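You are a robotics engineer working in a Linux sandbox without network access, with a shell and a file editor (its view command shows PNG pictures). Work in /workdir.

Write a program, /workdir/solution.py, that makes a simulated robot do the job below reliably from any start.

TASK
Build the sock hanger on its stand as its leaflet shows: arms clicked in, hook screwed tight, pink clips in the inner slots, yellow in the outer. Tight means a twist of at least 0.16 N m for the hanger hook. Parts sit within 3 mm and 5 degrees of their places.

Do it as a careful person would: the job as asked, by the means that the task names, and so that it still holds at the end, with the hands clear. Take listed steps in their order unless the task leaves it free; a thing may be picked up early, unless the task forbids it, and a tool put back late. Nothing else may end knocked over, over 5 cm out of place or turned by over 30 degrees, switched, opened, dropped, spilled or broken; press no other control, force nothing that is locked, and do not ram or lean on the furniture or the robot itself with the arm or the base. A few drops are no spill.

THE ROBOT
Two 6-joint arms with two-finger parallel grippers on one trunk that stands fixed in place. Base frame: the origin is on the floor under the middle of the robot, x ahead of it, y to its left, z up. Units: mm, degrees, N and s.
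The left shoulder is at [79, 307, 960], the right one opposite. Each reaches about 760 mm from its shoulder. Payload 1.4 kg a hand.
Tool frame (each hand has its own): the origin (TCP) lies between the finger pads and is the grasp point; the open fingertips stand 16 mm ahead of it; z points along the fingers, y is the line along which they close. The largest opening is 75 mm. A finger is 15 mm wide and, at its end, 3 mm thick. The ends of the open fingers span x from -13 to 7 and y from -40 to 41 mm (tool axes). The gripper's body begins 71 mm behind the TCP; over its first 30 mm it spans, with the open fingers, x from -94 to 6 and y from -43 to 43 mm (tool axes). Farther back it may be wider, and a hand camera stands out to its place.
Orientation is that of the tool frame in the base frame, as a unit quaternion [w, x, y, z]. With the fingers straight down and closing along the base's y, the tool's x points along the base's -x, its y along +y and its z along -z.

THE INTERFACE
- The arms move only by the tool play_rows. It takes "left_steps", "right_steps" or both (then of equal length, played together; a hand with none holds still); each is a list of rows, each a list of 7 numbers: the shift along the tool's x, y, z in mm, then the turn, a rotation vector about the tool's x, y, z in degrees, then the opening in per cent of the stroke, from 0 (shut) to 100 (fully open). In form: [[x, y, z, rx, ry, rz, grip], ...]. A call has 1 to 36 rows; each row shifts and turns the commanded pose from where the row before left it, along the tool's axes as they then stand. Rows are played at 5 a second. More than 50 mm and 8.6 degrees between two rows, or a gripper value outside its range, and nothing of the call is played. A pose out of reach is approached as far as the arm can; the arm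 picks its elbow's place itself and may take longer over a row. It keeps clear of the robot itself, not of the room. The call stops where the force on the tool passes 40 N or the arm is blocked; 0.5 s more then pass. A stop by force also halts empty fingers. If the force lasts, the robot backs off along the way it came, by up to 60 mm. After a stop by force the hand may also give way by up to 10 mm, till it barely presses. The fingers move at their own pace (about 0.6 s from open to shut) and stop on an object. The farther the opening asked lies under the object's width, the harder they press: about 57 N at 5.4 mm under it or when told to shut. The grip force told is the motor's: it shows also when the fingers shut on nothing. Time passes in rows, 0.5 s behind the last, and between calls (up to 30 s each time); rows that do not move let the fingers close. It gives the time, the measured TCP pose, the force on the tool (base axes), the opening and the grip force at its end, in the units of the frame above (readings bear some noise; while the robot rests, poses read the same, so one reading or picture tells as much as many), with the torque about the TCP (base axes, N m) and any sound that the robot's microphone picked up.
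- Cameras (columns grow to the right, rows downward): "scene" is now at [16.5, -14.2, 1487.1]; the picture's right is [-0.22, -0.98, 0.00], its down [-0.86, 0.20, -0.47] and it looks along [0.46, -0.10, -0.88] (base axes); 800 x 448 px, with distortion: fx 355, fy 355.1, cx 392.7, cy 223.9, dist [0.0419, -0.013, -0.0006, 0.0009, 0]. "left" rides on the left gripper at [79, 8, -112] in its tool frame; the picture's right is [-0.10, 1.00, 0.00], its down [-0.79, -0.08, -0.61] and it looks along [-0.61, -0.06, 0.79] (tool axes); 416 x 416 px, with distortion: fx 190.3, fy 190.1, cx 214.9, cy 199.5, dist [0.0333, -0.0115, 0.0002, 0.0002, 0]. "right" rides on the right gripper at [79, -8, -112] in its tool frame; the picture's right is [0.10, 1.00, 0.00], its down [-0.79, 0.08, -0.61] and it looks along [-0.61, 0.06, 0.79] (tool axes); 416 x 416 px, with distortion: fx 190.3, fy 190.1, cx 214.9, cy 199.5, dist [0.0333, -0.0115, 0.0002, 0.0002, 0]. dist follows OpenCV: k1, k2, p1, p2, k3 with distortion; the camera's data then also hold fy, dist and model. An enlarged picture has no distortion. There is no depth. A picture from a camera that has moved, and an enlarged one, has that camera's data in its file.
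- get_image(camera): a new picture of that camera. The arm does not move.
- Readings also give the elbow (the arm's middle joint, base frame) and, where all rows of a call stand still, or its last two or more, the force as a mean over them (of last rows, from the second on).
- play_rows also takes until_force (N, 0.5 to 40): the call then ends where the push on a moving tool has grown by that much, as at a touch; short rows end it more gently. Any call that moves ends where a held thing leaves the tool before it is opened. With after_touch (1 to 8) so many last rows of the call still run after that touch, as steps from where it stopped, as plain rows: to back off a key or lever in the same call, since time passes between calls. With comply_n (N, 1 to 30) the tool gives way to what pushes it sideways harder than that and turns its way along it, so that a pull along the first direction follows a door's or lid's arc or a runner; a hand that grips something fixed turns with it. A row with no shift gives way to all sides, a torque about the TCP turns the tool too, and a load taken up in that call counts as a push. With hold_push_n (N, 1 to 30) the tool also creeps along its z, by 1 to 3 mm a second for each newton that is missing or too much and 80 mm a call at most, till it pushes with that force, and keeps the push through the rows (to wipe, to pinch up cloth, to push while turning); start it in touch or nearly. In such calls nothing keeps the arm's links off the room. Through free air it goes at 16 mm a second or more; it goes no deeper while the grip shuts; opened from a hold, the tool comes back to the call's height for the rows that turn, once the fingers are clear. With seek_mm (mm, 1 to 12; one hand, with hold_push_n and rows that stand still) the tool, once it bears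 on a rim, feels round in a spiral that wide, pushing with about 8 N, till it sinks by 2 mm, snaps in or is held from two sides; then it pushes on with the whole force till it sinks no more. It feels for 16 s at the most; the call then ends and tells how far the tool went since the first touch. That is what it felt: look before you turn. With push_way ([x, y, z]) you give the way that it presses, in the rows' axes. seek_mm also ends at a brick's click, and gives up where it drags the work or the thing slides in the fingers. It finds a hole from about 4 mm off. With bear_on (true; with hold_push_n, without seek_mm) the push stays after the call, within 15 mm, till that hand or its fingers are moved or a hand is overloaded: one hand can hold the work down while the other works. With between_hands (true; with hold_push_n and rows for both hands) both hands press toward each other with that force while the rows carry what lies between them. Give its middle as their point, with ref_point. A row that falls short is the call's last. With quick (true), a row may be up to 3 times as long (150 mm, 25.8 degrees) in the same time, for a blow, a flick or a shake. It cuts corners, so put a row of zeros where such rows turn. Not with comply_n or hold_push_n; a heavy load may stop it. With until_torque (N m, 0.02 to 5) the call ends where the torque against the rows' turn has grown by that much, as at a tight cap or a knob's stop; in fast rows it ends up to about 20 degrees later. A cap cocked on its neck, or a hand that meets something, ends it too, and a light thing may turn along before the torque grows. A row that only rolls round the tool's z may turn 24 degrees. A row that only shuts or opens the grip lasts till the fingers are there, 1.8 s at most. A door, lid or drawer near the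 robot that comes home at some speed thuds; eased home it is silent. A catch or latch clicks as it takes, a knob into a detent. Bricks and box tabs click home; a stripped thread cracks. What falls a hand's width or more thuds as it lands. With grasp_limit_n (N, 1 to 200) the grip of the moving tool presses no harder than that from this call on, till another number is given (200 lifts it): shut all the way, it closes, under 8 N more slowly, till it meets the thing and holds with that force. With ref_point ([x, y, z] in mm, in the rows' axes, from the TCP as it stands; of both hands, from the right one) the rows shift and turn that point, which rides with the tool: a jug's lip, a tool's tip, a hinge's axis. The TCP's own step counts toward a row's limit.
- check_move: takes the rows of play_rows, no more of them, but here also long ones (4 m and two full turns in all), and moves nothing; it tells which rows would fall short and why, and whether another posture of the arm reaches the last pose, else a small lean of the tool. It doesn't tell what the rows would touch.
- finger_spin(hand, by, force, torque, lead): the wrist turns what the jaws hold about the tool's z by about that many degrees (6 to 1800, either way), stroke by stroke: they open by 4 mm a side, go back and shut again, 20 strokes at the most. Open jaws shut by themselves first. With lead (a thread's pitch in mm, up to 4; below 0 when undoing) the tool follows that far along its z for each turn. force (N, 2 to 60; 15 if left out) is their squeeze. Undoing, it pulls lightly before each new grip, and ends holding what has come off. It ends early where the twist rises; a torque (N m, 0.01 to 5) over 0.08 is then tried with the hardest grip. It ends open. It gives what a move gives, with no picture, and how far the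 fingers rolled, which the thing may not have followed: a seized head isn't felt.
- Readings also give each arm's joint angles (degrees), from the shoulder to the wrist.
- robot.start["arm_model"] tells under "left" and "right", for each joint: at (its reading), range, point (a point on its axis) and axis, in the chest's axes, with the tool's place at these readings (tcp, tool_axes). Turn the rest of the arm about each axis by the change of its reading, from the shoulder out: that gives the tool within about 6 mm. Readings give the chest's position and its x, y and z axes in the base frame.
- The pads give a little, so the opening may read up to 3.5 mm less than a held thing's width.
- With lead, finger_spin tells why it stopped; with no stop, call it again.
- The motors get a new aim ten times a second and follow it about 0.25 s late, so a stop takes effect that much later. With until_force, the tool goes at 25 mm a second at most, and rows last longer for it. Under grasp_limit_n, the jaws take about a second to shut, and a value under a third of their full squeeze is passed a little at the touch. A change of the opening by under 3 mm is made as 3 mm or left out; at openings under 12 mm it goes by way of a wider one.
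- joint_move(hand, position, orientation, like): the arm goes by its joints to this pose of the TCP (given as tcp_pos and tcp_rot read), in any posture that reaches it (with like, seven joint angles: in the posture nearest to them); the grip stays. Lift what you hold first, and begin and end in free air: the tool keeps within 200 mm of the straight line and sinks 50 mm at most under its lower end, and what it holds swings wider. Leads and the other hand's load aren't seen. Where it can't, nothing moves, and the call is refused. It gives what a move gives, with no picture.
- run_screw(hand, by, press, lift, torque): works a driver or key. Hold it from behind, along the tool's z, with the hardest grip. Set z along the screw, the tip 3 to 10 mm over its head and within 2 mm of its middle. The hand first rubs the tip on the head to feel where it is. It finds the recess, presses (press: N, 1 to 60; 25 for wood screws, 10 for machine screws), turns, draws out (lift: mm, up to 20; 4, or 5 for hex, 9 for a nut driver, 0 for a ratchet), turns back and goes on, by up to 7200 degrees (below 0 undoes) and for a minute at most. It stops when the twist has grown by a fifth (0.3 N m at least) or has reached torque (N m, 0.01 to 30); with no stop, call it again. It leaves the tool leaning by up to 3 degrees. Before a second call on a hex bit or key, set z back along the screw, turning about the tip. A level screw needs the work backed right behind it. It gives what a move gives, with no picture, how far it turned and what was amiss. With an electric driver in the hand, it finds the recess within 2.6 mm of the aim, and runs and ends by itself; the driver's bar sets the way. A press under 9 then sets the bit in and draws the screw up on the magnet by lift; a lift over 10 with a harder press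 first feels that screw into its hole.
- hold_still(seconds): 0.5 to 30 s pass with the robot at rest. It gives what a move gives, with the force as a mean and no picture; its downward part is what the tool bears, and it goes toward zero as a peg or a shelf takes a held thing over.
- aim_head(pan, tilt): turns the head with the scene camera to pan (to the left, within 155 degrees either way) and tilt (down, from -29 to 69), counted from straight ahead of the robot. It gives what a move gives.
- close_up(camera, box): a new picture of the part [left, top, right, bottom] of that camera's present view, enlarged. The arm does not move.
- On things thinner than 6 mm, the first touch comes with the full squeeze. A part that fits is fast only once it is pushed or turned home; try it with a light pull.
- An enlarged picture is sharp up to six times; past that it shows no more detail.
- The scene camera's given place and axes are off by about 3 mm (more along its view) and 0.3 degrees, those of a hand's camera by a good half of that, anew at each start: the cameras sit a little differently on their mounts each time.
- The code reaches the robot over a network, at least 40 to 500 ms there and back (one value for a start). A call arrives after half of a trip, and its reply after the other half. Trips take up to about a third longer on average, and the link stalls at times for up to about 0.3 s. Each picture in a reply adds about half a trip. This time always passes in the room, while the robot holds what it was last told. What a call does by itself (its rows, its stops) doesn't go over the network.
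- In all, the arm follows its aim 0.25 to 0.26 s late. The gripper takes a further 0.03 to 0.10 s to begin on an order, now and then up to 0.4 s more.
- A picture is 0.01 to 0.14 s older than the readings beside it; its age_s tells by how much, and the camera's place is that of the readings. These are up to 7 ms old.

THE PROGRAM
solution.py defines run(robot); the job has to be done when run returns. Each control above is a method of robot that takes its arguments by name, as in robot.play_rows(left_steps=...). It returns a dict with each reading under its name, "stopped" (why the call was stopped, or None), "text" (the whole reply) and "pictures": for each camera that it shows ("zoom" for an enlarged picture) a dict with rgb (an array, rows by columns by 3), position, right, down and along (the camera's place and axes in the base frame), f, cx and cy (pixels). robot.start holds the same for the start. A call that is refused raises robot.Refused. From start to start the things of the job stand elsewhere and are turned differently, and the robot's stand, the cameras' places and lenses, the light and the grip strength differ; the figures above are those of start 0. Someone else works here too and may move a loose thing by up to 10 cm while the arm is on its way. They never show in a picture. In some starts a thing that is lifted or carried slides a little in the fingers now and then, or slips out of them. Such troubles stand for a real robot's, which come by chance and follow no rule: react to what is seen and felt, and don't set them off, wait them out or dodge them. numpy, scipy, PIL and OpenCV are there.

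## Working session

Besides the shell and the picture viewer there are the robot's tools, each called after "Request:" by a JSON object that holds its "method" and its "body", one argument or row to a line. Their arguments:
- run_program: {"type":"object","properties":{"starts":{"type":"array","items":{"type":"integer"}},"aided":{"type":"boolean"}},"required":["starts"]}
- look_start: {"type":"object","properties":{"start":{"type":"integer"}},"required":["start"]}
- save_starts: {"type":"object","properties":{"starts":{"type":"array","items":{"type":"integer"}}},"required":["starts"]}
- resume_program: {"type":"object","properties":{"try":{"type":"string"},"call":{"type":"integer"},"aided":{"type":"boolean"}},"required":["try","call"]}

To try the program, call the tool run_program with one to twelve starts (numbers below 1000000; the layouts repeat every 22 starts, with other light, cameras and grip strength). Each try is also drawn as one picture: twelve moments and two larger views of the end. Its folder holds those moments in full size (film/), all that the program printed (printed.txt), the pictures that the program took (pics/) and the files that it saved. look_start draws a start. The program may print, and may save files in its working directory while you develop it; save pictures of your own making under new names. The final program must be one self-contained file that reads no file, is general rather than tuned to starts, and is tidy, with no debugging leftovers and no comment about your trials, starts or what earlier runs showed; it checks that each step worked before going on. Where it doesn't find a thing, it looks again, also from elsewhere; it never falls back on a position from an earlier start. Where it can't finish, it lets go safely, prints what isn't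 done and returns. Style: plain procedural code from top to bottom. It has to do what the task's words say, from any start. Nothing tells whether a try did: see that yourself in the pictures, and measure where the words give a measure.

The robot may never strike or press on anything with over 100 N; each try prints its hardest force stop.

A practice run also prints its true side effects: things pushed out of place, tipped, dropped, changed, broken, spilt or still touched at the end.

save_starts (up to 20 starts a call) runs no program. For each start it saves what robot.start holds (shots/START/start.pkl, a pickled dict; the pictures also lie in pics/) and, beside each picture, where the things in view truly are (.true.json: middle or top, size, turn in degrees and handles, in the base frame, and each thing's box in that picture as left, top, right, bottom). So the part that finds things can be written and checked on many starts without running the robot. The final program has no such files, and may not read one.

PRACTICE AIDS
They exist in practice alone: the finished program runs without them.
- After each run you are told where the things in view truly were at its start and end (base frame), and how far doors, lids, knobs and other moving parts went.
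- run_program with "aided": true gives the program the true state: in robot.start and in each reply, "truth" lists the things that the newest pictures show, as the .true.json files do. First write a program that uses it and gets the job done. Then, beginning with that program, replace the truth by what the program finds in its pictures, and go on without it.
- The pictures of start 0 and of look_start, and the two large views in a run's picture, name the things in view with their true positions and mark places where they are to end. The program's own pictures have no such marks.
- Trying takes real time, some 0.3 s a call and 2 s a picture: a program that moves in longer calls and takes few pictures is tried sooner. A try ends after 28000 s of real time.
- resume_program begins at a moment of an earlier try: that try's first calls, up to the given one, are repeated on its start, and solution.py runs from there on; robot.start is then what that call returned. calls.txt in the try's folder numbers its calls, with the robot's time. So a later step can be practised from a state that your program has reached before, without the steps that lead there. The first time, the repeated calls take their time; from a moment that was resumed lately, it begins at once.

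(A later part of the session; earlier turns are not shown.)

Request:
{"method": "run_program", "body": {
  "starts": [132,133,134,135,136,137,138,139,140,141,142,143]
}}

```text
start 132: the program ran to its end; ended at 1943 s after 1194 calls; force stops 0; side effects: none; picture: runs/059_start132/film.png
truly, at the start (base frame, mm): hanger arm middle [307.0, 125.0, 738.0], turned -85.0 degrees; pink hanger clip middle [352.0, -205.0, 769.0], turned -112.0 degrees; yellow hanger clip middle [336.0, -246.0, 769.0], turned -112.0 degrees; hanger arm middle [355.0, 129.0, 738.0], turned -85.0 degrees; pink hanger clip middle [377.0, -262.0, 769.0], turned -112.0 degrees; yellow hanger clip middle [393.0, -221.0, 769.0], turned -112.0 degrees; hanger arm middle [402.0, 134.0, 738.0], turned -85.0 degrees; pink hanger clip middle [434.0, -237.0, 769.0], turned -112.0 degrees; yellow hanger clip middle [418.0, -278.0, 769.0], turned -112.0 degrees; hanger arm middle [450.0, 138.0, 738.0], turned -85.0 degrees; pink hanger clip middle [459.0, -294.0, 769.0], turned -112.0 degrees; yellow hanger clip middle [475.0, -253.0, 769.0], turned -112.0 degrees; hanger arm middle [498.0, 143.0, 738.0], turned -85.0 degrees; pink hanger clip middle [516.0, -270.0, 769.0], turned -112.0 degrees; yellow hanger clip middle [500.0, -311.0, 769.0], turned -112.0 degrees; hanger arm middle [546.0, 147.0, 738.0], turned -85.0 degrees
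truly, at the end (base frame, mm): hanger arm middle [621.0, -33.0, 810.0], turned 31.0 degrees; pink hanger clip middle [622.0, -106.0, 788.0], turned -30.0 degrees; yellow hanger clip middle [554.0, 54.0, 788.0], turned -88.0 degrees; hanger arm middle [555.0, -146.0, 810.0], turned -89.0 degrees; pink hanger clip middle [491.0, -109.0, 788.0], turned -149.0 degrees; yellow hanger clip middle [662.0, -6.0, 788.0], turned -151.0 degrees; hanger arm middle [490.0, -31.0, 810.0], turned 150.0 degrees; pink hanger clip middle [621.0, -30.0, 788.0], turned -149.0 degrees; yellow hanger clip middle [665.0, -130.0, 788.0], turned -30.0 degrees; hanger arm middle [620.0, -108.0, 810.0], turned -29.0 degrees; pink hanger clip middle [557.0, -146.0, 788.0], turned -89.0 degrees; yellow hanger clip middle [448.0, -133.0, 788.0], turned -150.0 degrees; hanger arm middle [489.0, -107.0, 810.0], turned -149.0 degrees; pink hanger clip middle [554.0, 5.0, 788.0], turned -87.0 degrees; yellow hanger clip middle [557.0, -194.0, 788.0], turned -89.0 degrees; hanger arm middle [556.0, 6.0, 810.0], turned 90.0 degrees
['Setback: a part slipped out of the left hand', 'The sock hanger is built.']
calls 1194 real 1725 built 19

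start 133: the program ran to its end; ended at 1802 s after 1080 calls; force stops 0; side effects: none; picture: runs/059_start133/film.png
truly, at the start (base frame, mm): hanger arm middle [321.0, 73.0, 738.0], turned -43.0 degrees; pink hanger clip middle [418.0, -100.0, 769.0], turned -75.0 degrees; yellow hanger clip middle [429.0, -142.0, 769.0], turned -75.0 degrees; hanger arm middle [228.0, 293.0, 726.0], turned 33.0 degrees; pink hanger clip middle [472.0, -131.0, 769.0], turned -75.0 degrees; yellow hanger clip middle [460.0, -88.0, 769.0], turned -75.0 degrees; hanger arm middle [386.0, 144.0, 738.0], turned -43.0 degrees; pink hanger clip middle [503.0, -77.0, 769.0], turned -75.0 degrees; yellow hanger clip middle [514.0, -119.0, 769.0], turned -75.0 degrees; hanger arm middle [418.0, 179.0, 738.0], turned -43.0 degrees; pink hanger clip middle [557.0, -108.0, 769.0], turned -75.0 degrees; yellow hanger clip middle [545.0, -65.0, 769.0], turned -75.0 degrees; hanger arm middle [451.0, 214.0, 738.0], turned -43.0 degrees; pink hanger clip middle [588.0, -54.0, 769.0], turned -75.0 degrees; yellow hanger clip middle [599.0, -96.0, 769.0], turned -75.0 degrees; hanger arm middle [484.0, 249.0, 738.0], turned -43.0 degrees
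truly, at the end (base frame, mm): hanger arm middle [475.0, 78.0, 810.0], turned -165.0 degrees; pink hanger clip middle [622.0, 115.0, 788.0], turned -163.0 degrees; yellow hanger clip middle [670.0, 128.0, 788.0], turned 16.0 degrees; hanger arm middle [622.0, 113.0, 810.0], turned 15.0 degrees; pink hanger clip middle [495.0, 149.0, 788.0], turned -46.0 degrees; yellow hanger clip middle [636.0, 8.0, 788.0], turned -46.0 degrees; hanger arm middle [527.0, 23.0, 810.0], turned -105.0 degrees; pink hanger clip middle [567.0, 169.0, 788.0], turned -104.0 degrees; yellow hanger clip middle [579.0, 216.0, 788.0], turned -104.0 degrees; hanger arm middle [569.0, 168.0, 810.0], turned 75.0 degrees; pink hanger clip middle [476.0, 76.0, 788.0], turned -166.0 degrees; yellow hanger clip middle [428.0, 63.0, 788.0], turned -166.0 degrees; hanger arm middle [600.0, 41.0, 810.0], turned -45.0 degrees; pink hanger clip middle [529.0, 22.0, 788.0], turned -105.0 degrees; yellow hanger clip middle [459.0, 184.0, 788.0], turned -45.0 degrees; hanger arm middle [496.0, 150.0, 810.0], turned 135.0 degrees
['fingers did not get the pink part', 'The sock hanger is built.']
calls 1080 real 1648 built 19

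start 134: the program ran to its end; ended at 2229 s after 1347 calls; force stops 1, the hardest at 43 N; side effects: none; picture: runs/059_start134/film.png
truly, at the start (base frame, mm): hanger arm middle [368.0, -17.0, 738.0], turned -59.0 degrees; pink hanger clip middle [344.0, -191.0, 769.0], turned -97.0 degrees; yellow hanger clip middle [339.0, -235.0, 769.0], turned -97.0 degrees; hanger arm middle [409.0, 8.0, 738.0], turned -59.0 degrees; pink hanger clip middle [383.0, -240.0, 769.0], turned -97.0 degrees; yellow hanger clip middle [388.0, -196.0, 769.0], turned -97.0 degrees; hanger arm middle [450.0, 32.0, 738.0], turned -59.0 degrees; pink hanger clip middle [432.0, -202.0, 769.0], turned -97.0 degrees; yellow hanger clip middle [426.0, -246.0, 769.0], turned -97.0 degrees; hanger arm middle [491.0, 57.0, 738.0], turned -59.0 degrees; pink hanger clip middle [470.0, -251.0, 769.0], turned -97.0 degrees; yellow hanger clip middle [475.0, -207.0, 769.0], turned -97.0 degrees; hanger arm middle [532.0, 82.0, 738.0], turned -59.0 degrees; pink hanger clip middle [519.0, -213.0, 769.0], turned -97.0 degrees; yellow hanger clip middle [514.0, -256.0, 769.0], turned -97.0 degrees; hanger arm middle [574.0, 107.0, 738.0], turned -59.0 degrees
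truly, at the end (base frame, mm): hanger arm middle [671.0, -34.0, 810.0], turned 30.0 degrees; pink hanger clip middle [671.0, -109.0, 788.0], turned -33.0 degrees; yellow hanger clip middle [497.0, -8.0, 788.0], turned -30.0 degrees; hanger arm middle [603.0, -145.0, 810.0], turned -90.0 degrees; pink hanger clip middle [604.0, -145.0, 788.0], turned -92.0 degrees; yellow hanger clip middle [606.0, 55.0, 788.0], turned -91.0 degrees; hanger arm middle [538.0, -106.0, 810.0], turned -150.0 degrees; pink hanger clip middle [605.0, 7.0, 788.0], turned -90.0 degrees; yellow hanger clip middle [714.0, -8.0, 788.0], turned -150.0 degrees; hanger arm middle [669.0, -109.0, 810.0], turned -30.0 degrees; pink hanger clip middle [540.0, -32.0, 788.0], turned -29.0 degrees; yellow hanger clip middle [712.0, -134.0, 788.0], turned -32.0 degrees; hanger arm middle [540.0, -30.0, 810.0], turned 150.0 degrees; pink hanger clip middle [539.0, -107.0, 788.0], turned -150.0 degrees; yellow hanger clip middle [497.0, -132.0, 788.0], turned -151.0 degrees; hanger arm middle [607.0, 6.0, 810.0], turned 90.0 degrees
['part sits so in the fingers that the hand c', 'left hand stopped on its way: None', 'left hand stopped on its way: None', 'fingers did not get the pink part', 'fingers did not get the pink part', 'The sock hanger is built.']
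calls 1347 real 2062 built 19

start 135: the program ran to its end; ended at 1799 s after 1091 calls; force stops 0; side effects: none; picture: runs/059_start135/film.png
truly, at the start (base frame, mm): hanger arm middle [320.0, 313.0, 738.0], turned -117.0 degrees; pink hanger clip middle [308.0, -247.0, 769.0], turned -79.0 degrees; yellow hanger clip middle [316.0, -291.0, 769.0], turned -79.0 degrees; hanger arm middle [363.0, 291.0, 738.0], turned -117.0 degrees; pink hanger clip middle [360.0, -282.0, 769.0], turned -79.0 degrees; yellow hanger clip middle [352.0, -239.0, 769.0], turned -79.0 degrees; hanger arm middle [405.0, 269.0, 738.0], turned -117.0 degrees; pink hanger clip middle [395.0, -231.0, 769.0], turned -79.0 degrees; yellow hanger clip middle [403.0, -274.0, 769.0], turned -79.0 degrees; hanger arm middle [470.0, -55.0, 726.0], turned 122.0 degrees; pink hanger clip middle [446.0, -266.0, 769.0], turned -79.0 degrees; yellow hanger clip middle [438.0, -223.0, 769.0], turned -79.0 degrees; hanger arm middle [491.0, 225.0, 738.0], turned -117.0 degrees; pink hanger clip middle [481.0, -215.0, 769.0], turned -79.0 degrees; yellow hanger clip middle [489.0, -258.0, 769.0], turned -79.0 degrees; hanger arm middle [533.0, 203.0, 738.0], turned -117.0 degrees
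truly, at the end (base frame, mm): hanger arm middle [621.0, 16.0, 810.0], turned 30.0 degrees; pink hanger clip middle [555.0, 55.0, 788.0], turned -90.0 degrees; yellow hanger clip middle [448.0, -83.0, 788.0], turned 30.0 degrees; hanger arm middle [554.0, -95.0, 810.0], turned -90.0 degrees; pink hanger clip middle [488.0, 18.0, 788.0], turned -30.0 degrees; yellow hanger clip middle [555.0, 104.0, 788.0], turned -90.0 degrees; hanger arm middle [491.0, 19.0, 810.0], turned 150.0 degrees; pink hanger clip middle [490.0, -57.0, 788.0], turned 30.0 degrees; yellow hanger clip middle [556.0, -144.0, 788.0], turned -90.0 degrees; hanger arm middle [620.0, -59.0, 810.0], turned -30.0 degrees; pink hanger clip middle [621.0, 19.0, 788.0], turned 30.0 degrees; yellow hanger clip middle [662.0, 43.0, 788.0], turned -150.0 degrees; hanger arm middle [489.0, -56.0, 810.0], turned -150.0 degrees; pink hanger clip middle [621.0, -58.0, 788.0], turned -32.0 degrees; yellow hanger clip middle [663.0, -82.0, 788.0], turned -32.0 degrees; hanger arm middle [557.0, 56.0, 810.0], turned 90.0 degrees
['The sock hanger is built.']
calls 1091 real 1628 built 19

start 136: the program ran to its end; ended at 1994 s after 988 calls; force stops 0; side effects: none; picture: runs/059_start136/film.png
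truly, at the start (base frame, mm): hanger arm middle [309.0, 266.0, 738.0], turned -102.0 degrees; pink hanger clip middle [278.0, -187.0, 769.0], turned -89.0 degrees; yellow hanger clip middle [279.0, -231.0, 769.0], turned -89.0 degrees; hanger arm middle [356.0, 256.0, 738.0], turned -102.0 degrees; pink hanger clip middle [323.0, -230.0, 769.0], turned -89.0 degrees; yellow hanger clip middle [322.0, -186.0, 769.0], turned -89.0 degrees; hanger arm middle [403.0, 246.0, 738.0], turned -102.0 degrees; pink hanger clip middle [366.0, -185.0, 769.0], turned -89.0 degrees; yellow hanger clip middle [367.0, -229.0, 769.0], turned -89.0 degrees; hanger arm middle [450.0, 236.0, 738.0], turned -102.0 degrees; pink hanger clip middle [411.0, -228.0, 769.0], turned -89.0 degrees; yellow hanger clip middle [410.0, -184.0, 769.0], turned -89.0 degrees; hanger arm middle [497.0, 226.0, 738.0], turned -102.0 degrees; pink hanger clip middle [454.0, -183.0, 769.0], turned -89.0 degrees; yellow hanger clip middle [455.0, -227.0, 769.0], turned -89.0 degrees; hanger arm middle [544.0, 216.0, 738.0], turned -102.0 degrees
truly, at the end (base frame, mm): hanger arm middle [507.0, 55.0, 810.0], turned 90.0 degrees; pink hanger clip middle [505.0, 55.0, 788.0], turned -91.0 degrees; yellow hanger clip middle [398.0, 42.0, 788.0], turned -30.0 degrees; hanger arm middle [504.0, -96.0, 810.0], turned -90.0 degrees; pink hanger clip middle [440.0, -58.0, 788.0], turned -153.0 degrees; yellow hanger clip middle [506.0, 104.0, 788.0], turned -91.0 degrees; hanger arm middle [572.0, 16.0, 810.0], turned 30.0 degrees; pink hanger clip middle [571.0, 18.0, 788.0], turned -151.0 degrees; yellow hanger clip middle [506.0, -145.0, 788.0], turned -91.0 degrees; hanger arm middle [441.0, 19.0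, 810.0], turned 150.0 degrees; pink hanger clip middle [440.0, 17.0, 788.0], turned -30.0 degrees; yellow hanger clip middle [614.0, 42.0, 788.0], turned -151.0 degrees; hanger arm middle [439.0, -57.0, 810.0], turned -150.0 degrees; pink hanger clip middle [572.0, -59.0, 788.0], turned -32.0 degrees; yellow hanger clip middle [613.0, -82.0, 788.0], turned -31.0 degrees; hanger arm middle [570.0, -60.0, 810.0], turned -30.0 degrees
['The sock hanger is built.']
calls 988 real 1692 built 19

start 137: the program ran to its end; ended at 2416 s after 1342 calls; force stops 0; side effects: none; picture: runs/059_start137/film.png
truly, at the start (base frame, mm): hanger arm middle [381.0, 169.0, 738.0], turned -81.0 degrees; pink hanger clip middle [411.0, -183.0, 769.0], turned -101.0 degrees; yellow hanger clip middle [403.0, -226.0, 769.0], turned -101.0 degrees; hanger arm middle [461.0, 17.0, 726.0], turned -165.0 degrees; pink hanger clip middle [446.0, -235.0, 769.0], turned -101.0 degrees; yellow hanger clip middle [454.0, -191.0, 769.0], turned -101.0 degrees; hanger arm middle [444.0, 319.0, 726.0], turned 166.0 degrees; pink hanger clip middle [497.0, -200.0, 769.0], turned -101.0 degrees; yellow hanger clip middle [489.0, -243.0, 769.0], turned -101.0 degrees; hanger arm middle [524.0, 191.0, 738.0], turned -81.0 degrees; pink hanger clip middle [532.0, -251.0, 769.0], turned -101.0 degrees; yellow hanger clip middle [541.0, -208.0, 769.0], turned -101.0 degrees; hanger arm middle [571.0, 199.0, 738.0], turned -81.0 degrees; pink hanger clip middle [584.0, -217.0, 769.0], turned -101.0 degrees; yellow hanger clip middle [575.0, -260.0, 769.0], turned -101.0 degrees; hanger arm middle [619.0, 206.0, 738.0], turned -81.0 degrees
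truly, at the end (base frame, mm): hanger arm middle [604.0, -95.0, 810.0], turned -90.0 degrees; pink hanger clip middle [672.0, 17.0, 788.0], turned -151.0 degrees; yellow hanger clip middle [607.0, 105.0, 788.0], turned -92.0 degrees; hanger arm middle [671.0, 16.0, 810.0], turned 30.0 degrees; pink hanger clip middle [540.0, 18.0, 788.0], turned 150.0 degrees; yellow hanger clip middle [714.0, 42.0, 788.0], turned -150.0 degrees; hanger arm middle [540.0, 19.0, 810.0], turned 150.0 degrees; pink hanger clip middle [606.0, 57.0, 788.0], turned -90.0 degrees; yellow hanger clip middle [713.0, -84.0, 788.0], turned -30.0 degrees; hanger arm middle [607.0, 56.0, 810.0], turned 89.0 degrees; pink hanger clip middle [670.0, -58.0, 788.0], turned -31.0 degrees; yellow hanger clip middle [604.0, -145.0, 788.0], turned -93.0 degrees; hanger arm middle [670.0, -59.0, 810.0], turned -30.0 degrees; pink hanger clip middle [605.0, -96.0, 788.0], turned -90.0 degrees; yellow hanger clip middle [498.0, 44.0, 788.0], turned -31.0 degrees; hanger arm middle [539.0, -57.0, 810.0], turned -150.0 degrees
['part sits so in the fingers that the hand c', 'Setback: no way was found to bring the next', 'The sock hanger is built.']
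calls 1342 real 2101 built 19

start 138: the program ran to its end; ended at 1477 s after 1003 calls; force stops 0; side effects: none; picture: runs/059_start138/film.png
truly, at the start (base frame, mm): hanger arm middle [256.0, 144.0, 738.0], turned -107.0 degrees; pink hanger clip middle [345.0, -268.0, 769.0], turned -99.0 degrees; yellow hanger clip middle [339.0, -312.0, 769.0], turned -99.0 degrees; hanger arm middle [302.0, 130.0, 738.0], turned -107.0 degrees; pink hanger clip middle [382.0, -318.0, 769.0], turned -99.0 degrees; yellow hanger clip middle [389.0, -275.0, 769.0], turned -99.0 degrees; hanger arm middle [426.0, 278.0, 726.0], turned 170.0 degrees; pink hanger clip middle [432.0, -282.0, 769.0], turned -99.0 degrees; yellow hanger clip middle [426.0, -325.0, 769.0], turned -99.0 degrees; hanger arm middle [393.0, 102.0, 738.0], turned -107.0 degrees; pink hanger clip middle [469.0, -332.0, 769.0], turned -99.0 degrees; yellow hanger clip middle [476.0, -288.0, 769.0], turned -99.0 degrees; hanger arm middle [439.0, 88.0, 738.0], turned -107.0 degrees; pink hanger clip middle [519.0, -295.0, 769.0], turned -99.0 degrees; yellow hanger clip middle [512.0, -339.0, 769.0], turned -99.0 degrees; hanger arm middle [485.0, 73.0, 738.0], turned -107.0 degrees
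truly, at the end (base frame, mm): hanger arm middle [503.0, -146.0, 810.0], turned -90.0 degrees; pink hanger clip middle [505.0, 7.0, 788.0], turned -90.0 degrees; yellow hanger clip middle [505.0, -196.0, 788.0], turned -91.0 degrees; hanger arm middle [441.0, -31.0, 810.0], turned 150.0 degrees; pink hanger clip middle [573.0, -33.0, 788.0], turned -152.0 degrees; yellow hanger clip middle [397.0, -133.0, 788.0], turned 30.0 degrees; hanger arm middle [439.0, -106.0, 810.0], turned -150.0 degrees; pink hanger clip middle [506.0, -145.0, 788.0], turned -90.0 degrees; yellow hanger clip middle [398.0, -8.0, 788.0], turned -30.0 degrees; hanger arm middle [570.0, -109.0, 810.0], turned -30.0 degrees; pink hanger clip middle [440.0, -108.0, 788.0], turned -151.0 degrees; yellow hanger clip middle [613.0, -132.0, 788.0], turned -31.0 degrees; hanger arm middle [507.0, 5.0, 810.0], turned 90.0 degrees; pink hanger clip middle [571.0, -107.0, 788.0], turned -31.0 degrees; yellow hanger clip middle [613.0, -8.0, 788.0], turned -150.0 degrees; hanger arm middle [572.0, -34.0, 810.0], turned 30.0 degrees
['The sock hanger is built.']
calls 1003 real 1396 built 19

start 139: the program ran to its end; ended at 2073 s after 1049 calls; force stops 0; side effects: none; picture: runs/059_start139/film.png
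truly, at the start (base frame, mm): hanger arm middle [244.0, 93.0, 738.0], turned -41.0 degrees; pink hanger clip middle [424.0, -115.0, 769.0], turned -68.0 degrees; yellow hanger clip middle [441.0, -156.0, 769.0], turned -68.0 degrees; hanger arm middle [275.0, 129.0, 738.0], turned -41.0 degrees; pink hanger clip middle [482.0, -139.0, 769.0], turned -68.0 degrees; yellow hanger clip middle [465.0, -99.0, 769.0], turned -68.0 degrees; hanger arm middle [307.0, 165.0, 738.0], turned -41.0 degrees; pink hanger clip middle [506.0, -82.0, 769.0], turned -68.0 degrees; yellow hanger clip middle [522.0, -123.0, 769.0], turned -68.0 degrees; hanger arm middle [338.0, 201.0, 738.0], turned -41.0 degrees; pink hanger clip middle [563.0, -106.0, 769.0], turned -68.0 degrees; yellow hanger clip middle [546.0, -65.0, 769.0], turned -68.0 degrees; hanger arm middle [370.0, 237.0, 738.0], turned -41.0 degrees; pink hanger clip middle [587.0, -48.0, 769.0], turned -68.0 degrees; yellow hanger clip middle [604.0, -89.0, 769.0], turned -68.0 degrees; hanger arm middle [402.0, 273.0, 738.0], turned -41.0 degrees
truly, at the end (base frame, mm): hanger arm middle [496.0, 150.0, 810.0], turned 135.0 degrees; pink hanger clip middle [622.0, 115.0, 788.0], turned 18.0 degrees; yellow hanger clip middle [669.0, 128.0, 788.0], turned 17.0 degrees; hanger arm middle [528.0, 23.0, 810.0], turned -104.0 degrees; pink hanger clip middle [494.0, 148.0, 788.0], turned -45.0 degrees; yellow hanger clip middle [638.0, 8.0, 788.0], turned -46.0 degrees; hanger arm middle [475.0, 78.0, 810.0], turned -165.0 degrees; pink hanger clip middle [568.0, 169.0, 788.0], turned -105.0 degrees; yellow hanger clip middle [581.0, 216.0, 788.0], turned -105.0 degrees; hanger arm middle [622.0, 113.0, 810.0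], turned 15.0 degrees; pink hanger clip middle [475.0, 76.0, 788.0], turned 14.0 degrees; yellow hanger clip middle [459.0, 184.0, 788.0], turned -44.0 degrees; hanger arm middle [601.0, 41.0, 810.0], turned -45.0 degrees; pink hanger clip middle [603.0, 42.0, 788.0], turned -45.0 degrees; yellow hanger clip middle [518.0, -26.0, 788.0], turned -104.0 degrees; hanger arm middle [570.0, 168.0, 810.0], turned 74.0 degrees
['The sock hanger is built.']
calls 1049 real 1771 built 19

start 140: the program ran to its end; ended at 1613 s after 1104 calls; force stops 0; side effects: none; picture: runs/059_start140/film.png
truly, at the start (base frame, mm): hanger arm middle [251.0, 63.0, 738.0], turned -104.0 degrees; pink hanger clip middle [376.0, -196.0, 769.0], turned -103.0 degrees; yellow hanger clip middle [366.0, -238.0, 769.0], turned -103.0 degrees; hanger arm middle [297.0, 51.0, 738.0], turned -104.0 degrees; pink hanger clip middle [408.0, -248.0, 769.0], turned -103.0 degrees; yellow hanger clip middle [419.0, -206.0, 769.0], turned -103.0 degrees; hanger arm middle [344.0, 39.0, 738.0], turned -104.0 degrees; pink hanger clip middle [461.0, -216.0, 769.0], turned -103.0 degrees; yellow hanger clip middle [451.0, -259.0, 769.0], turned -103.0 degrees; hanger arm middle [390.0, 27.0, 738.0], turned -104.0 degrees; pink hanger clip middle [494.0, -269.0, 769.0], turned -103.0 degrees; yellow hanger clip middle [504.0, -226.0, 769.0], turned -103.0 degrees; hanger arm middle [437.0, 15.0, 738.0], turned -104.0 degrees; pink hanger clip middle [547.0, -236.0, 769.0], turned -103.0 degrees; yellow hanger clip middle [537.0, -279.0, 769.0], turned -103.0 degrees; hanger arm middle [483.0, 3.0, 738.0], turned -104.0 degrees
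truly, at the end (base frame, mm): hanger arm middle [438.0, -155.0, 810.0], turned -151.0 degrees; pink hanger clip middle [571.0, -159.0, 788.0], turned -32.0 degrees; yellow hanger clip middle [504.0, -244.0, 788.0], turned -92.0 degrees; hanger arm middle [441.0, -80.0, 810.0], turned 149.0 degrees; pink hanger clip middle [439.0, -157.0, 788.0], turned 27.0 degrees; yellow hanger clip middle [396.0, -180.0, 788.0], turned -152.0 degrees; hanger arm middle [502.0, -195.0, 810.0], turned -91.0 degrees; pink hanger clip middle [571.0, -83.0, 788.0], turned -150.0 degrees; yellow hanger clip middle [399.0, -56.0, 788.0], turned 148.0 degrees; hanger arm middle [572.0, -85.0, 810.0], turned 29.0 degrees; pink hanger clip middle [505.0, -196.0, 788.0], turned -92.0 degrees; yellow hanger clip middle [507.0, 6.0, 788.0], turned -90.0 degrees; hanger arm middle [569.0, -160.0, 810.0], turned -31.0 degrees; pink hanger clip middle [440.0, -81.0, 788.0], turned -31.0 degrees; yellow hanger clip middle [612.0, -183.0, 788.0], turned -31.0 degrees; hanger arm middle [508.0, -44.0, 810.0], turned 89.0 degrees
['Setback: a part slipped out of the right han', 'The sock hanger is built.']
calls 1104 real 1629 built 19

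start 141: the program ran to its end; ended at 1579 s after 1063 calls; force stops 0; side effects: none; picture: runs/059_start141/film.png
truly, at the start (base frame, mm): hanger arm middle [294.0, 11.0, 738.0], turned -75.0 degrees; pink hanger clip middle [345.0, -304.0, 769.0], turned -68.0 degrees; yellow hanger clip middle [362.0, -344.0, 769.0], turned -68.0 degrees; hanger arm middle [341.0, 24.0, 738.0], turned -75.0 degrees; pink hanger clip middle [402.0, -328.0, 769.0], turned -68.0 degrees; yellow hanger clip middle [386.0, -287.0, 769.0], turned -68.0 degrees; hanger arm middle [387.0, 36.0, 738.0], turned -75.0 degrees; pink hanger clip middle [427.0, -271.0, 769.0], turned -68.0 degrees; yellow hanger clip middle [443.0, -312.0, 769.0], turned -68.0 degrees; hanger arm middle [433.0, 49.0, 738.0], turned -75.0 degrees; pink hanger clip middle [484.0, -295.0, 769.0], turned -68.0 degrees; yellow hanger clip middle [468.0, -254.0, 769.0], turned -68.0 degrees; hanger arm middle [480.0, 61.0, 738.0], turned -75.0 degrees; pink hanger clip middle [509.0, -238.0, 769.0], turned -68.0 degrees; yellow hanger clip middle [525.0, -279.0, 769.0], turned -68.0 degrees; hanger arm middle [526.0, 73.0, 738.0], turned -75.0 degrees
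truly, at the end (base frame, mm): hanger arm middle [554.0, -145.0, 810.0], turned -89.0 degrees; pink hanger clip middle [621.0, -31.0, 788.0], turned 32.0 degrees; yellow hanger clip middle [555.0, 56.0, 788.0], turned -89.0 degrees; hanger arm middle [490.0, -31.0, 810.0], turned 150.0 degrees; pink hanger clip middle [557.0, -146.0, 788.0], turned -90.0 degrees; yellow hanger clip middle [446.0, -8.0, 788.0], turned -30.0 degrees; hanger arm middle [489.0, -107.0, 810.0], turned -150.0 degrees; pink hanger clip middle [490.0, -108.0, 788.0], turned 29.0 degrees; yellow hanger clip middle [665.0, -131.0, 788.0], turned -31.0 degrees; hanger arm middle [556.0, 6.0, 810.0], turned 90.0 degrees; pink hanger clip middle [489.0, -32.0, 788.0], turned -29.0 degrees; yellow hanger clip middle [448.0, -134.0, 788.0], turned 30.0 degrees; hanger arm middle [620.0, -109.0, 810.0], turned -30.0 degrees; pink hanger clip middle [554.0, 7.0, 788.0], turned -89.0 degrees; yellow hanger clip middle [663.0, -7.0, 788.0], turned 30.0 degrees; hanger arm middle [621.0, -34.0, 810.0], turned 30.0 degrees
['The sock hanger is built.']
calls 1063 real 1592 built 19

start 142: the program ran to its end; ended at 1781 s after 1116 calls; force stops 0; side effects: none; picture: runs/059_start142/film.png
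truly, at the start (base frame, mm): hanger arm middle [447.0, 164.0, 738.0], turned -125.0 degrees; pink hanger clip middle [421.0, -89.0, 769.0], turned -160.0 degrees; yellow hanger clip middle [380.0, -105.0, 769.0], turned -160.0 degrees; hanger arm middle [486.0, 136.0, 738.0], turned -125.0 degrees; pink hanger clip middle [395.0, -146.0, 769.0], turned -160.0 degrees; yellow hanger clip middle [437.0, -131.0, 769.0], turned -160.0 degrees; hanger arm middle [526.0, 109.0, 738.0], turned -125.0 degrees; pink hanger clip middle [452.0, -172.0, 769.0], turned -160.0 degrees; yellow hanger clip middle [411.0, -187.0, 769.0], turned -160.0 degrees; hanger arm middle [565.0, 82.0, 738.0], turned -125.0 degrees; pink hanger clip middle [426.0, -228.0, 769.0], turned -160.0 degrees; yellow hanger clip middle [467.0, -213.0, 769.0], turned -160.0 degrees; hanger arm middle [605.0, 55.0, 738.0], turned -125.0 degrees; pink hanger clip middle [483.0, -254.0, 769.0], turned -160.0 degrees; yellow hanger clip middle [441.0, -270.0, 769.0], turned -160.0 degrees; hanger arm middle [644.0, 27.0, 738.0], turned -125.0 degrees
truly, at the end (base frame, mm): hanger arm middle [447.0, -103.0, 810.0], turned 165.0 degrees; pink hanger clip middle [573.0, -68.0, 788.0], turned -133.0 degrees; yellow hanger clip middle [486.0, -4.0, 788.0], turned -76.0 degrees; hanger arm middle [465.0, -176.0, 810.0], turned -135.0 degrees; pink hanger clip middle [466.0, -177.0, 788.0], turned 45.0 degrees; yellow hanger clip middle [642.0, -154.0, 788.0], turned 164.0 degrees; hanger arm middle [501.0, -50.0, 810.0], turned 105.0 degrees; pink hanger clip middle [541.0, -196.0, 788.0], turned 107.0 degrees; yellow hanger clip middle [607.0, -35.0, 788.0], turned -133.0 degrees; hanger arm middle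 [539.0, -197.0, 810.0], turned -74.0 degrees; pink hanger clip middle [446.0, -105.0, 788.0], turned 167.0 degrees; yellow hanger clip middle [554.0, -243.0, 788.0], turned -74.0 degrees; hanger arm middle [593.0, -144.0, 810.0], turned -14.0 degrees; pink hanger clip middle [499.0, -50.0, 788.0], turned 106.0 degrees; yellow hanger clip middle [432.0, -211.0, 788.0], turned -135.0 degrees; hanger arm middle [574.0, -71.0, 810.0], turned 45.0 degrees
['The sock hanger is built.']
calls 1116 real 1789 built 19

start 143: the program ran to its end; ended at 1798 s after 1142 calls; force stops 0; side effects: none; picture: runs/059_start143/film.png
truly, at the start (base frame, mm): hanger arm middle [346.0, 235.0, 738.0], turned -100.0 degrees; pink hanger clip middle [455.0, -251.0, 769.0], turned -81.0 degrees; yellow hanger clip middle [461.0, -294.0, 769.0], turned -81.0 degrees; hanger arm middle [393.0, 227.0, 738.0], turned -100.0 degrees; pink hanger clip middle [505.0, -287.0, 769.0], turned -81.0 degrees; yellow hanger clip middle [498.0, -244.0, 769.0], turned -81.0 degrees; hanger arm middle [403.0, 61.0, 726.0], turned 14.0 degrees; pink hanger clip middle [542.0, -237.0, 769.0], turned -81.0 degrees; yellow hanger clip middle [548.0, -281.0, 769.0], turned -81.0 degrees; hanger arm middle [488.0, 210.0, 738.0], turned -100.0 degrees; pink hanger clip middle [592.0, -274.0, 769.0], turned -81.0 degrees; yellow hanger clip middle [585.0, -230.0, 769.0], turned -81.0 degrees; hanger arm middle [535.0, 202.0, 738.0], turned -100.0 degrees; pink hanger clip middle [629.0, -224.0, 769.0], turned -81.0 degrees; yellow hanger clip middle [635.0, -267.0, 769.0], turned -81.0 degrees; hanger arm middle [582.0, 194.0, 738.0], turned -100.0 degrees
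truly, at the end (base frame, mm): hanger arm middle [539.0, -56.0, 810.0], turned -150.0 degrees; pink hanger clip middle [671.0, 19.0, 788.0], turned 30.0 degrees; yellow hanger clip middle [714.0, 43.0, 788.0], turned 33.0 degrees; hanger arm middle [604.0, -95.0, 810.0], turned -89.0 degrees; pink hanger clip middle [540.0, -58.0, 788.0], turned -150.0 degrees; yellow hanger clip middle [606.0, 104.0, 788.0], turned -90.0 degrees; hanger arm middle [670.0, -59.0, 810.0], turned -30.0 degrees; pink hanger clip middle [540.0, 18.0, 788.0], turned -29.0 degrees; yellow hanger clip middle [498.0, 42.0, 788.0], turned -30.0 degrees; hanger arm middle [671.0, 17.0, 810.0], turned 30.0 degrees; pink hanger clip middle [605.0, 57.0, 788.0], turned -89.0 degrees; yellow hanger clip middle [713.0, -82.0, 788.0], turned -30.0 degrees; hanger arm middle [607.0, 56.0, 810.0], turned 90.0 degrees; pink hanger clip middle [671.0, -57.0, 788.0], turned -33.0 degrees; yellow hanger clip middle [607.0, -144.0, 788.0], turned -90.0 degrees; hanger arm middle [540.0, 19.0, 810.0], turned 150.0 degrees
['The sock hanger is built.']
calls 1142 real 1708 built 19
```

```bash
cd /workdir; for s in 134 137 133; do echo "=== $s"; grep -n -B7 -A3 "^Setback" runs/059_start$s/log.txt | grep -v "check (" | cut -c1-230; done; grep -c "turned" runs/059*/log.txt; grep -h "poke\|pop" runs/059*/log.txt
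```

```text
=== 134
475-   fit 215 find l 0.74 315 [-0.    0.53 -0.21  0.97 -0.39  0.02]
476-   fit 216 see_slot l 0.85 339 [-3.06  2.56  0.16  0.55 -0.08  5.04]
477-out 2.8 5.5
478-   fit 217 see_slot l 0.84 347 [-3.79  1.82  0.05  0.32 -0.23  0.58]
479-out -2.4 7.1
480-   fit 218 in_hand l 0.52 339 [ 0.7   2.13  0.29  0.87 -0.07  0.02]
481-   held pink 0.77 330 [ 0.54  2.33  0.24 -0.38  0.3  16.02]
482:Setback: the part sits so in the fingers that the hand cannot bring it to its place
483-   way 118 [908, 937, 942, 912, 869, 847, 809, 796, 787, 782] 8.0
484-   way 19 [774, 854, 915, 918, 919, 919, 917, 914, 994] 3.0
--
532-out 5.0 4.3
533-   fit 233 see_slot l 0.88 338 [-3.85  1.59 -0.15  0.26 -0.33  0.39]
534-out -2.0 5.5
535-   fit 234 in_hand l 0.57 341 [-0.41 -1.57 -0.7  -0.81 -0.21  0.01]
536-   held pink 0.74 338 [-0.42 -1.77 -0.75 -0.53 -0.49  6.03]
537-   way 1225 [910, 936, 951, 987, 1022, 1017, 1016, 1001, 949, 936] 1004.0
538-   play#828 travel  l t 1373.8 [668.85 -42.39 902.37]  F [-5.1  1.9  6. ] op 11.4  ['left hand out of reach, approached as far as the arm can: row 17 (row 17: the arm is stretched; short by 20.0 mm and 0.0 degrees)']
539:Setback: the left hand stopped on its way: None
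540-   way 116 [903, 941, 925, 934, 888, 842, 808, 805, 782] 1004.0
541-   arrival 5.1
542-   way 18 [779, 859, 915, 930, 938, 938, 930, 939, 1010] 2.0
--
565-   way 22 [1010, 932, 918, 922, 922, 918, 911, 832] 3.0
566-   fit 235 find l 0.83 369 [ 2.77  1.05  0.23 -0.5  -1.47 -0.15]
567-   fit 236 find l 0.82 369 [-0.06 -0.33  0.95 -0.35 -0.12  0.11]
568-   fit 237 in_hand l 0.62 346 [ 0.32  1.1  -0.37  1.34  0.02  0.04]
569-   held pink 0.86 342 [ 0.26  0.89 -0.25  0.64  0.3   6.05]
570-   way 1177 [782, 802, 800, 831, 845, 890, 942, 956, 946, 937, 888] 1004.0
571-   play#856 travel  l t 1449.4 [677.92 -42.06 894.05]  F [-4.4  1.7  2.3] op 11.4  ['left hand out of reach, approached as far as the arm can: row 25 (row 25: the arm is stretched; short by 11.0 mm and 0.0 degrees)']
572:Setback: the left hand stopped on its way: None
573-   way 172 [894, 950, 961, 992, 961, 902, 878, 860, 826, 797, 773] 23.0
574-   way 17 [781, 861, 902, 904, 905, 904, 902, 941] 2.0
--
593-leaflet 12.6 [0. 0. 0.]
594-block 6.6 [0. 0. 0.]
595---- call 872 real 1417
596-1476.4 pink table [357. 153. 727.] left -> slot ('pink', 0)   -73 85 [26.7, 1.3, 0.0, 0.0, 0.0]
597-   way 22 [1011, 931, 916, 920, 921, 918, 911, 831] 3.0
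598-   fit 238 find l 0.82 369 [ 2.17  1.41  0.95 -0.84 -1.41 -0.1 ]
599-   fit 239 find l 0.81 368 [ 0.15 -0.12  0.89 -0.34  0.06  0.15]
600:Setback: the fingers did not get the pink part
601-   way 19 [772, 852, 914, 920, 922, 921, 916, 952] 3.0
--
620-leaflet 13.6 [0. 0. 0.]
621-block 6.6 [0. 0. 0.]
622---- call 893 real 1471
623-1521.9 pink table [446. 249. 727.] left -> slot ('pink', 0)   -73 85 [26.7, 1.3, 0.0, 0.0, 0.0]
624-   way 22 [1007, 932, 923, 930, 930, 923, 909, 872, 792] 3.0
625-   fit 240 find l 0.82 369 [ 1.97  1.7   1.79 -0.79 -1.35 -0.2 ]
626-   fit 241 find l 0.83 369 [-1.82 -0.64  0.81 -0.08 -0.3   0.02]
627:Setback: the fingers did not get the pink part
628-   way 19 [771, 851, 905, 920, 930, 931, 925, 911, 991] 3.0
=== 137
94-   fit 14 in_hand r 0.71 204 [-0.76 -0.08  0.7   0.26  0.5   0.03]
95-   held arm 0.71 204 [-0.76 -0.08  0.7   0.26  0.5   0.03]
96-   way 66 [794, 793, 853, 892, 856] 23.0
97-   fit 15 in_hand r 0.26 210 [-0.27 -0.27 -1.86  0.34 -0.59  0.02]
98-   fit 16 in_hand r 0.87 203 [ 4.58 -0.27 -7.13 -0.77 -4.93  0.23]
99-   held arm 0.87 203 [-0.26 -0.21  5.12 -0.68 22.07  0.28]
100-   fit 17 see_hub r 0.89 525 [-1.05  1.54 -0.84 -0.01  0.02  0.37]
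101:Setback: the part sits so in the fingers that the hand cannot bring it to its place
102-   way 91 [856, 892, 878, 859, 860, 856, 830] 23.0
103-   way 15 [795, 875, 915, 915, 914, 915, 915, 975] 2.0
--
236-leaflet 10.8 [0. 0. 0.]
237-block 39.1 [0. 0. 0.]
238---- call 341 real 589
239-672.1 arm table [597. 284. 733.] left -> table None via  60 24 [14.4]
240-   way 22 [1009, 930, 917, 925, 930, 932, 930, 926, 918, 906, 848, 770] 3.0
241-   fit 57 find l 0.96 207 [-2.47 -1.94  4.93  0.07 -4.87 -3.9 ]
242---- call 345 real 596
243:Setback: no way was found to bring the next arm part to its place
244-   way 16 [798, 873, 915, 927, 934, 938, 939, 936, 931, 923, 958] 2.0
=== 133
337-leaflet 14.1 [0. 0. 0.]
338-block 2.9 [0. 0. 0.]
339---- call 549 real 875
340-964.0 pink hole [ 422. -105.  801.] left -> slot ('pink', 0)   -72 55 [7.0, 0.1, 0.0, 0.0, 0.0, 0.2]
341-   way 10 [1009, 932, 920, 927, 930, 928, 924, 918, 912] 1.0
342-   fit 155 find l 0.81 275 [13.62  1.97 -2.03 -1.78 11.3   0.19]
343-   fit 156 find l 0.74 258 [13.16  1.22 -1.47 -1.97 12.    0.19]
344:Setback: the fingers did not get the pink part
345-   way 9 [841, 902, 907, 912, 915, 916, 914, 906, 941] 1.0
runs/059_start132/log.txt:0
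runs/059_start133/log.txt:0
runs/059_start134/log.txt:0
runs/059_start135/log.txt:0
runs/059_start136/log.txt:0
runs/059_start137/log.txt:0
runs/059_start138/log.txt:0
runs/059_start139/log.txt:0
runs/059_start140/log.txt:0
runs/059_start141/log.txt:0
runs/059_start142/log.txt:0
runs/059_start143/log.txt:0
   play#166 release  l t 332.8 [530.14 -10.78 828.78]  F [-6.   4.4  3. ] op 20.0  ['heard: pop']
poke ('arm', 0) left (25, 285, 30) 3
poke ('arm', 0) left (25, 285, 30) 3
poke ('arm', 1) left (25, 225, 20) 3
```

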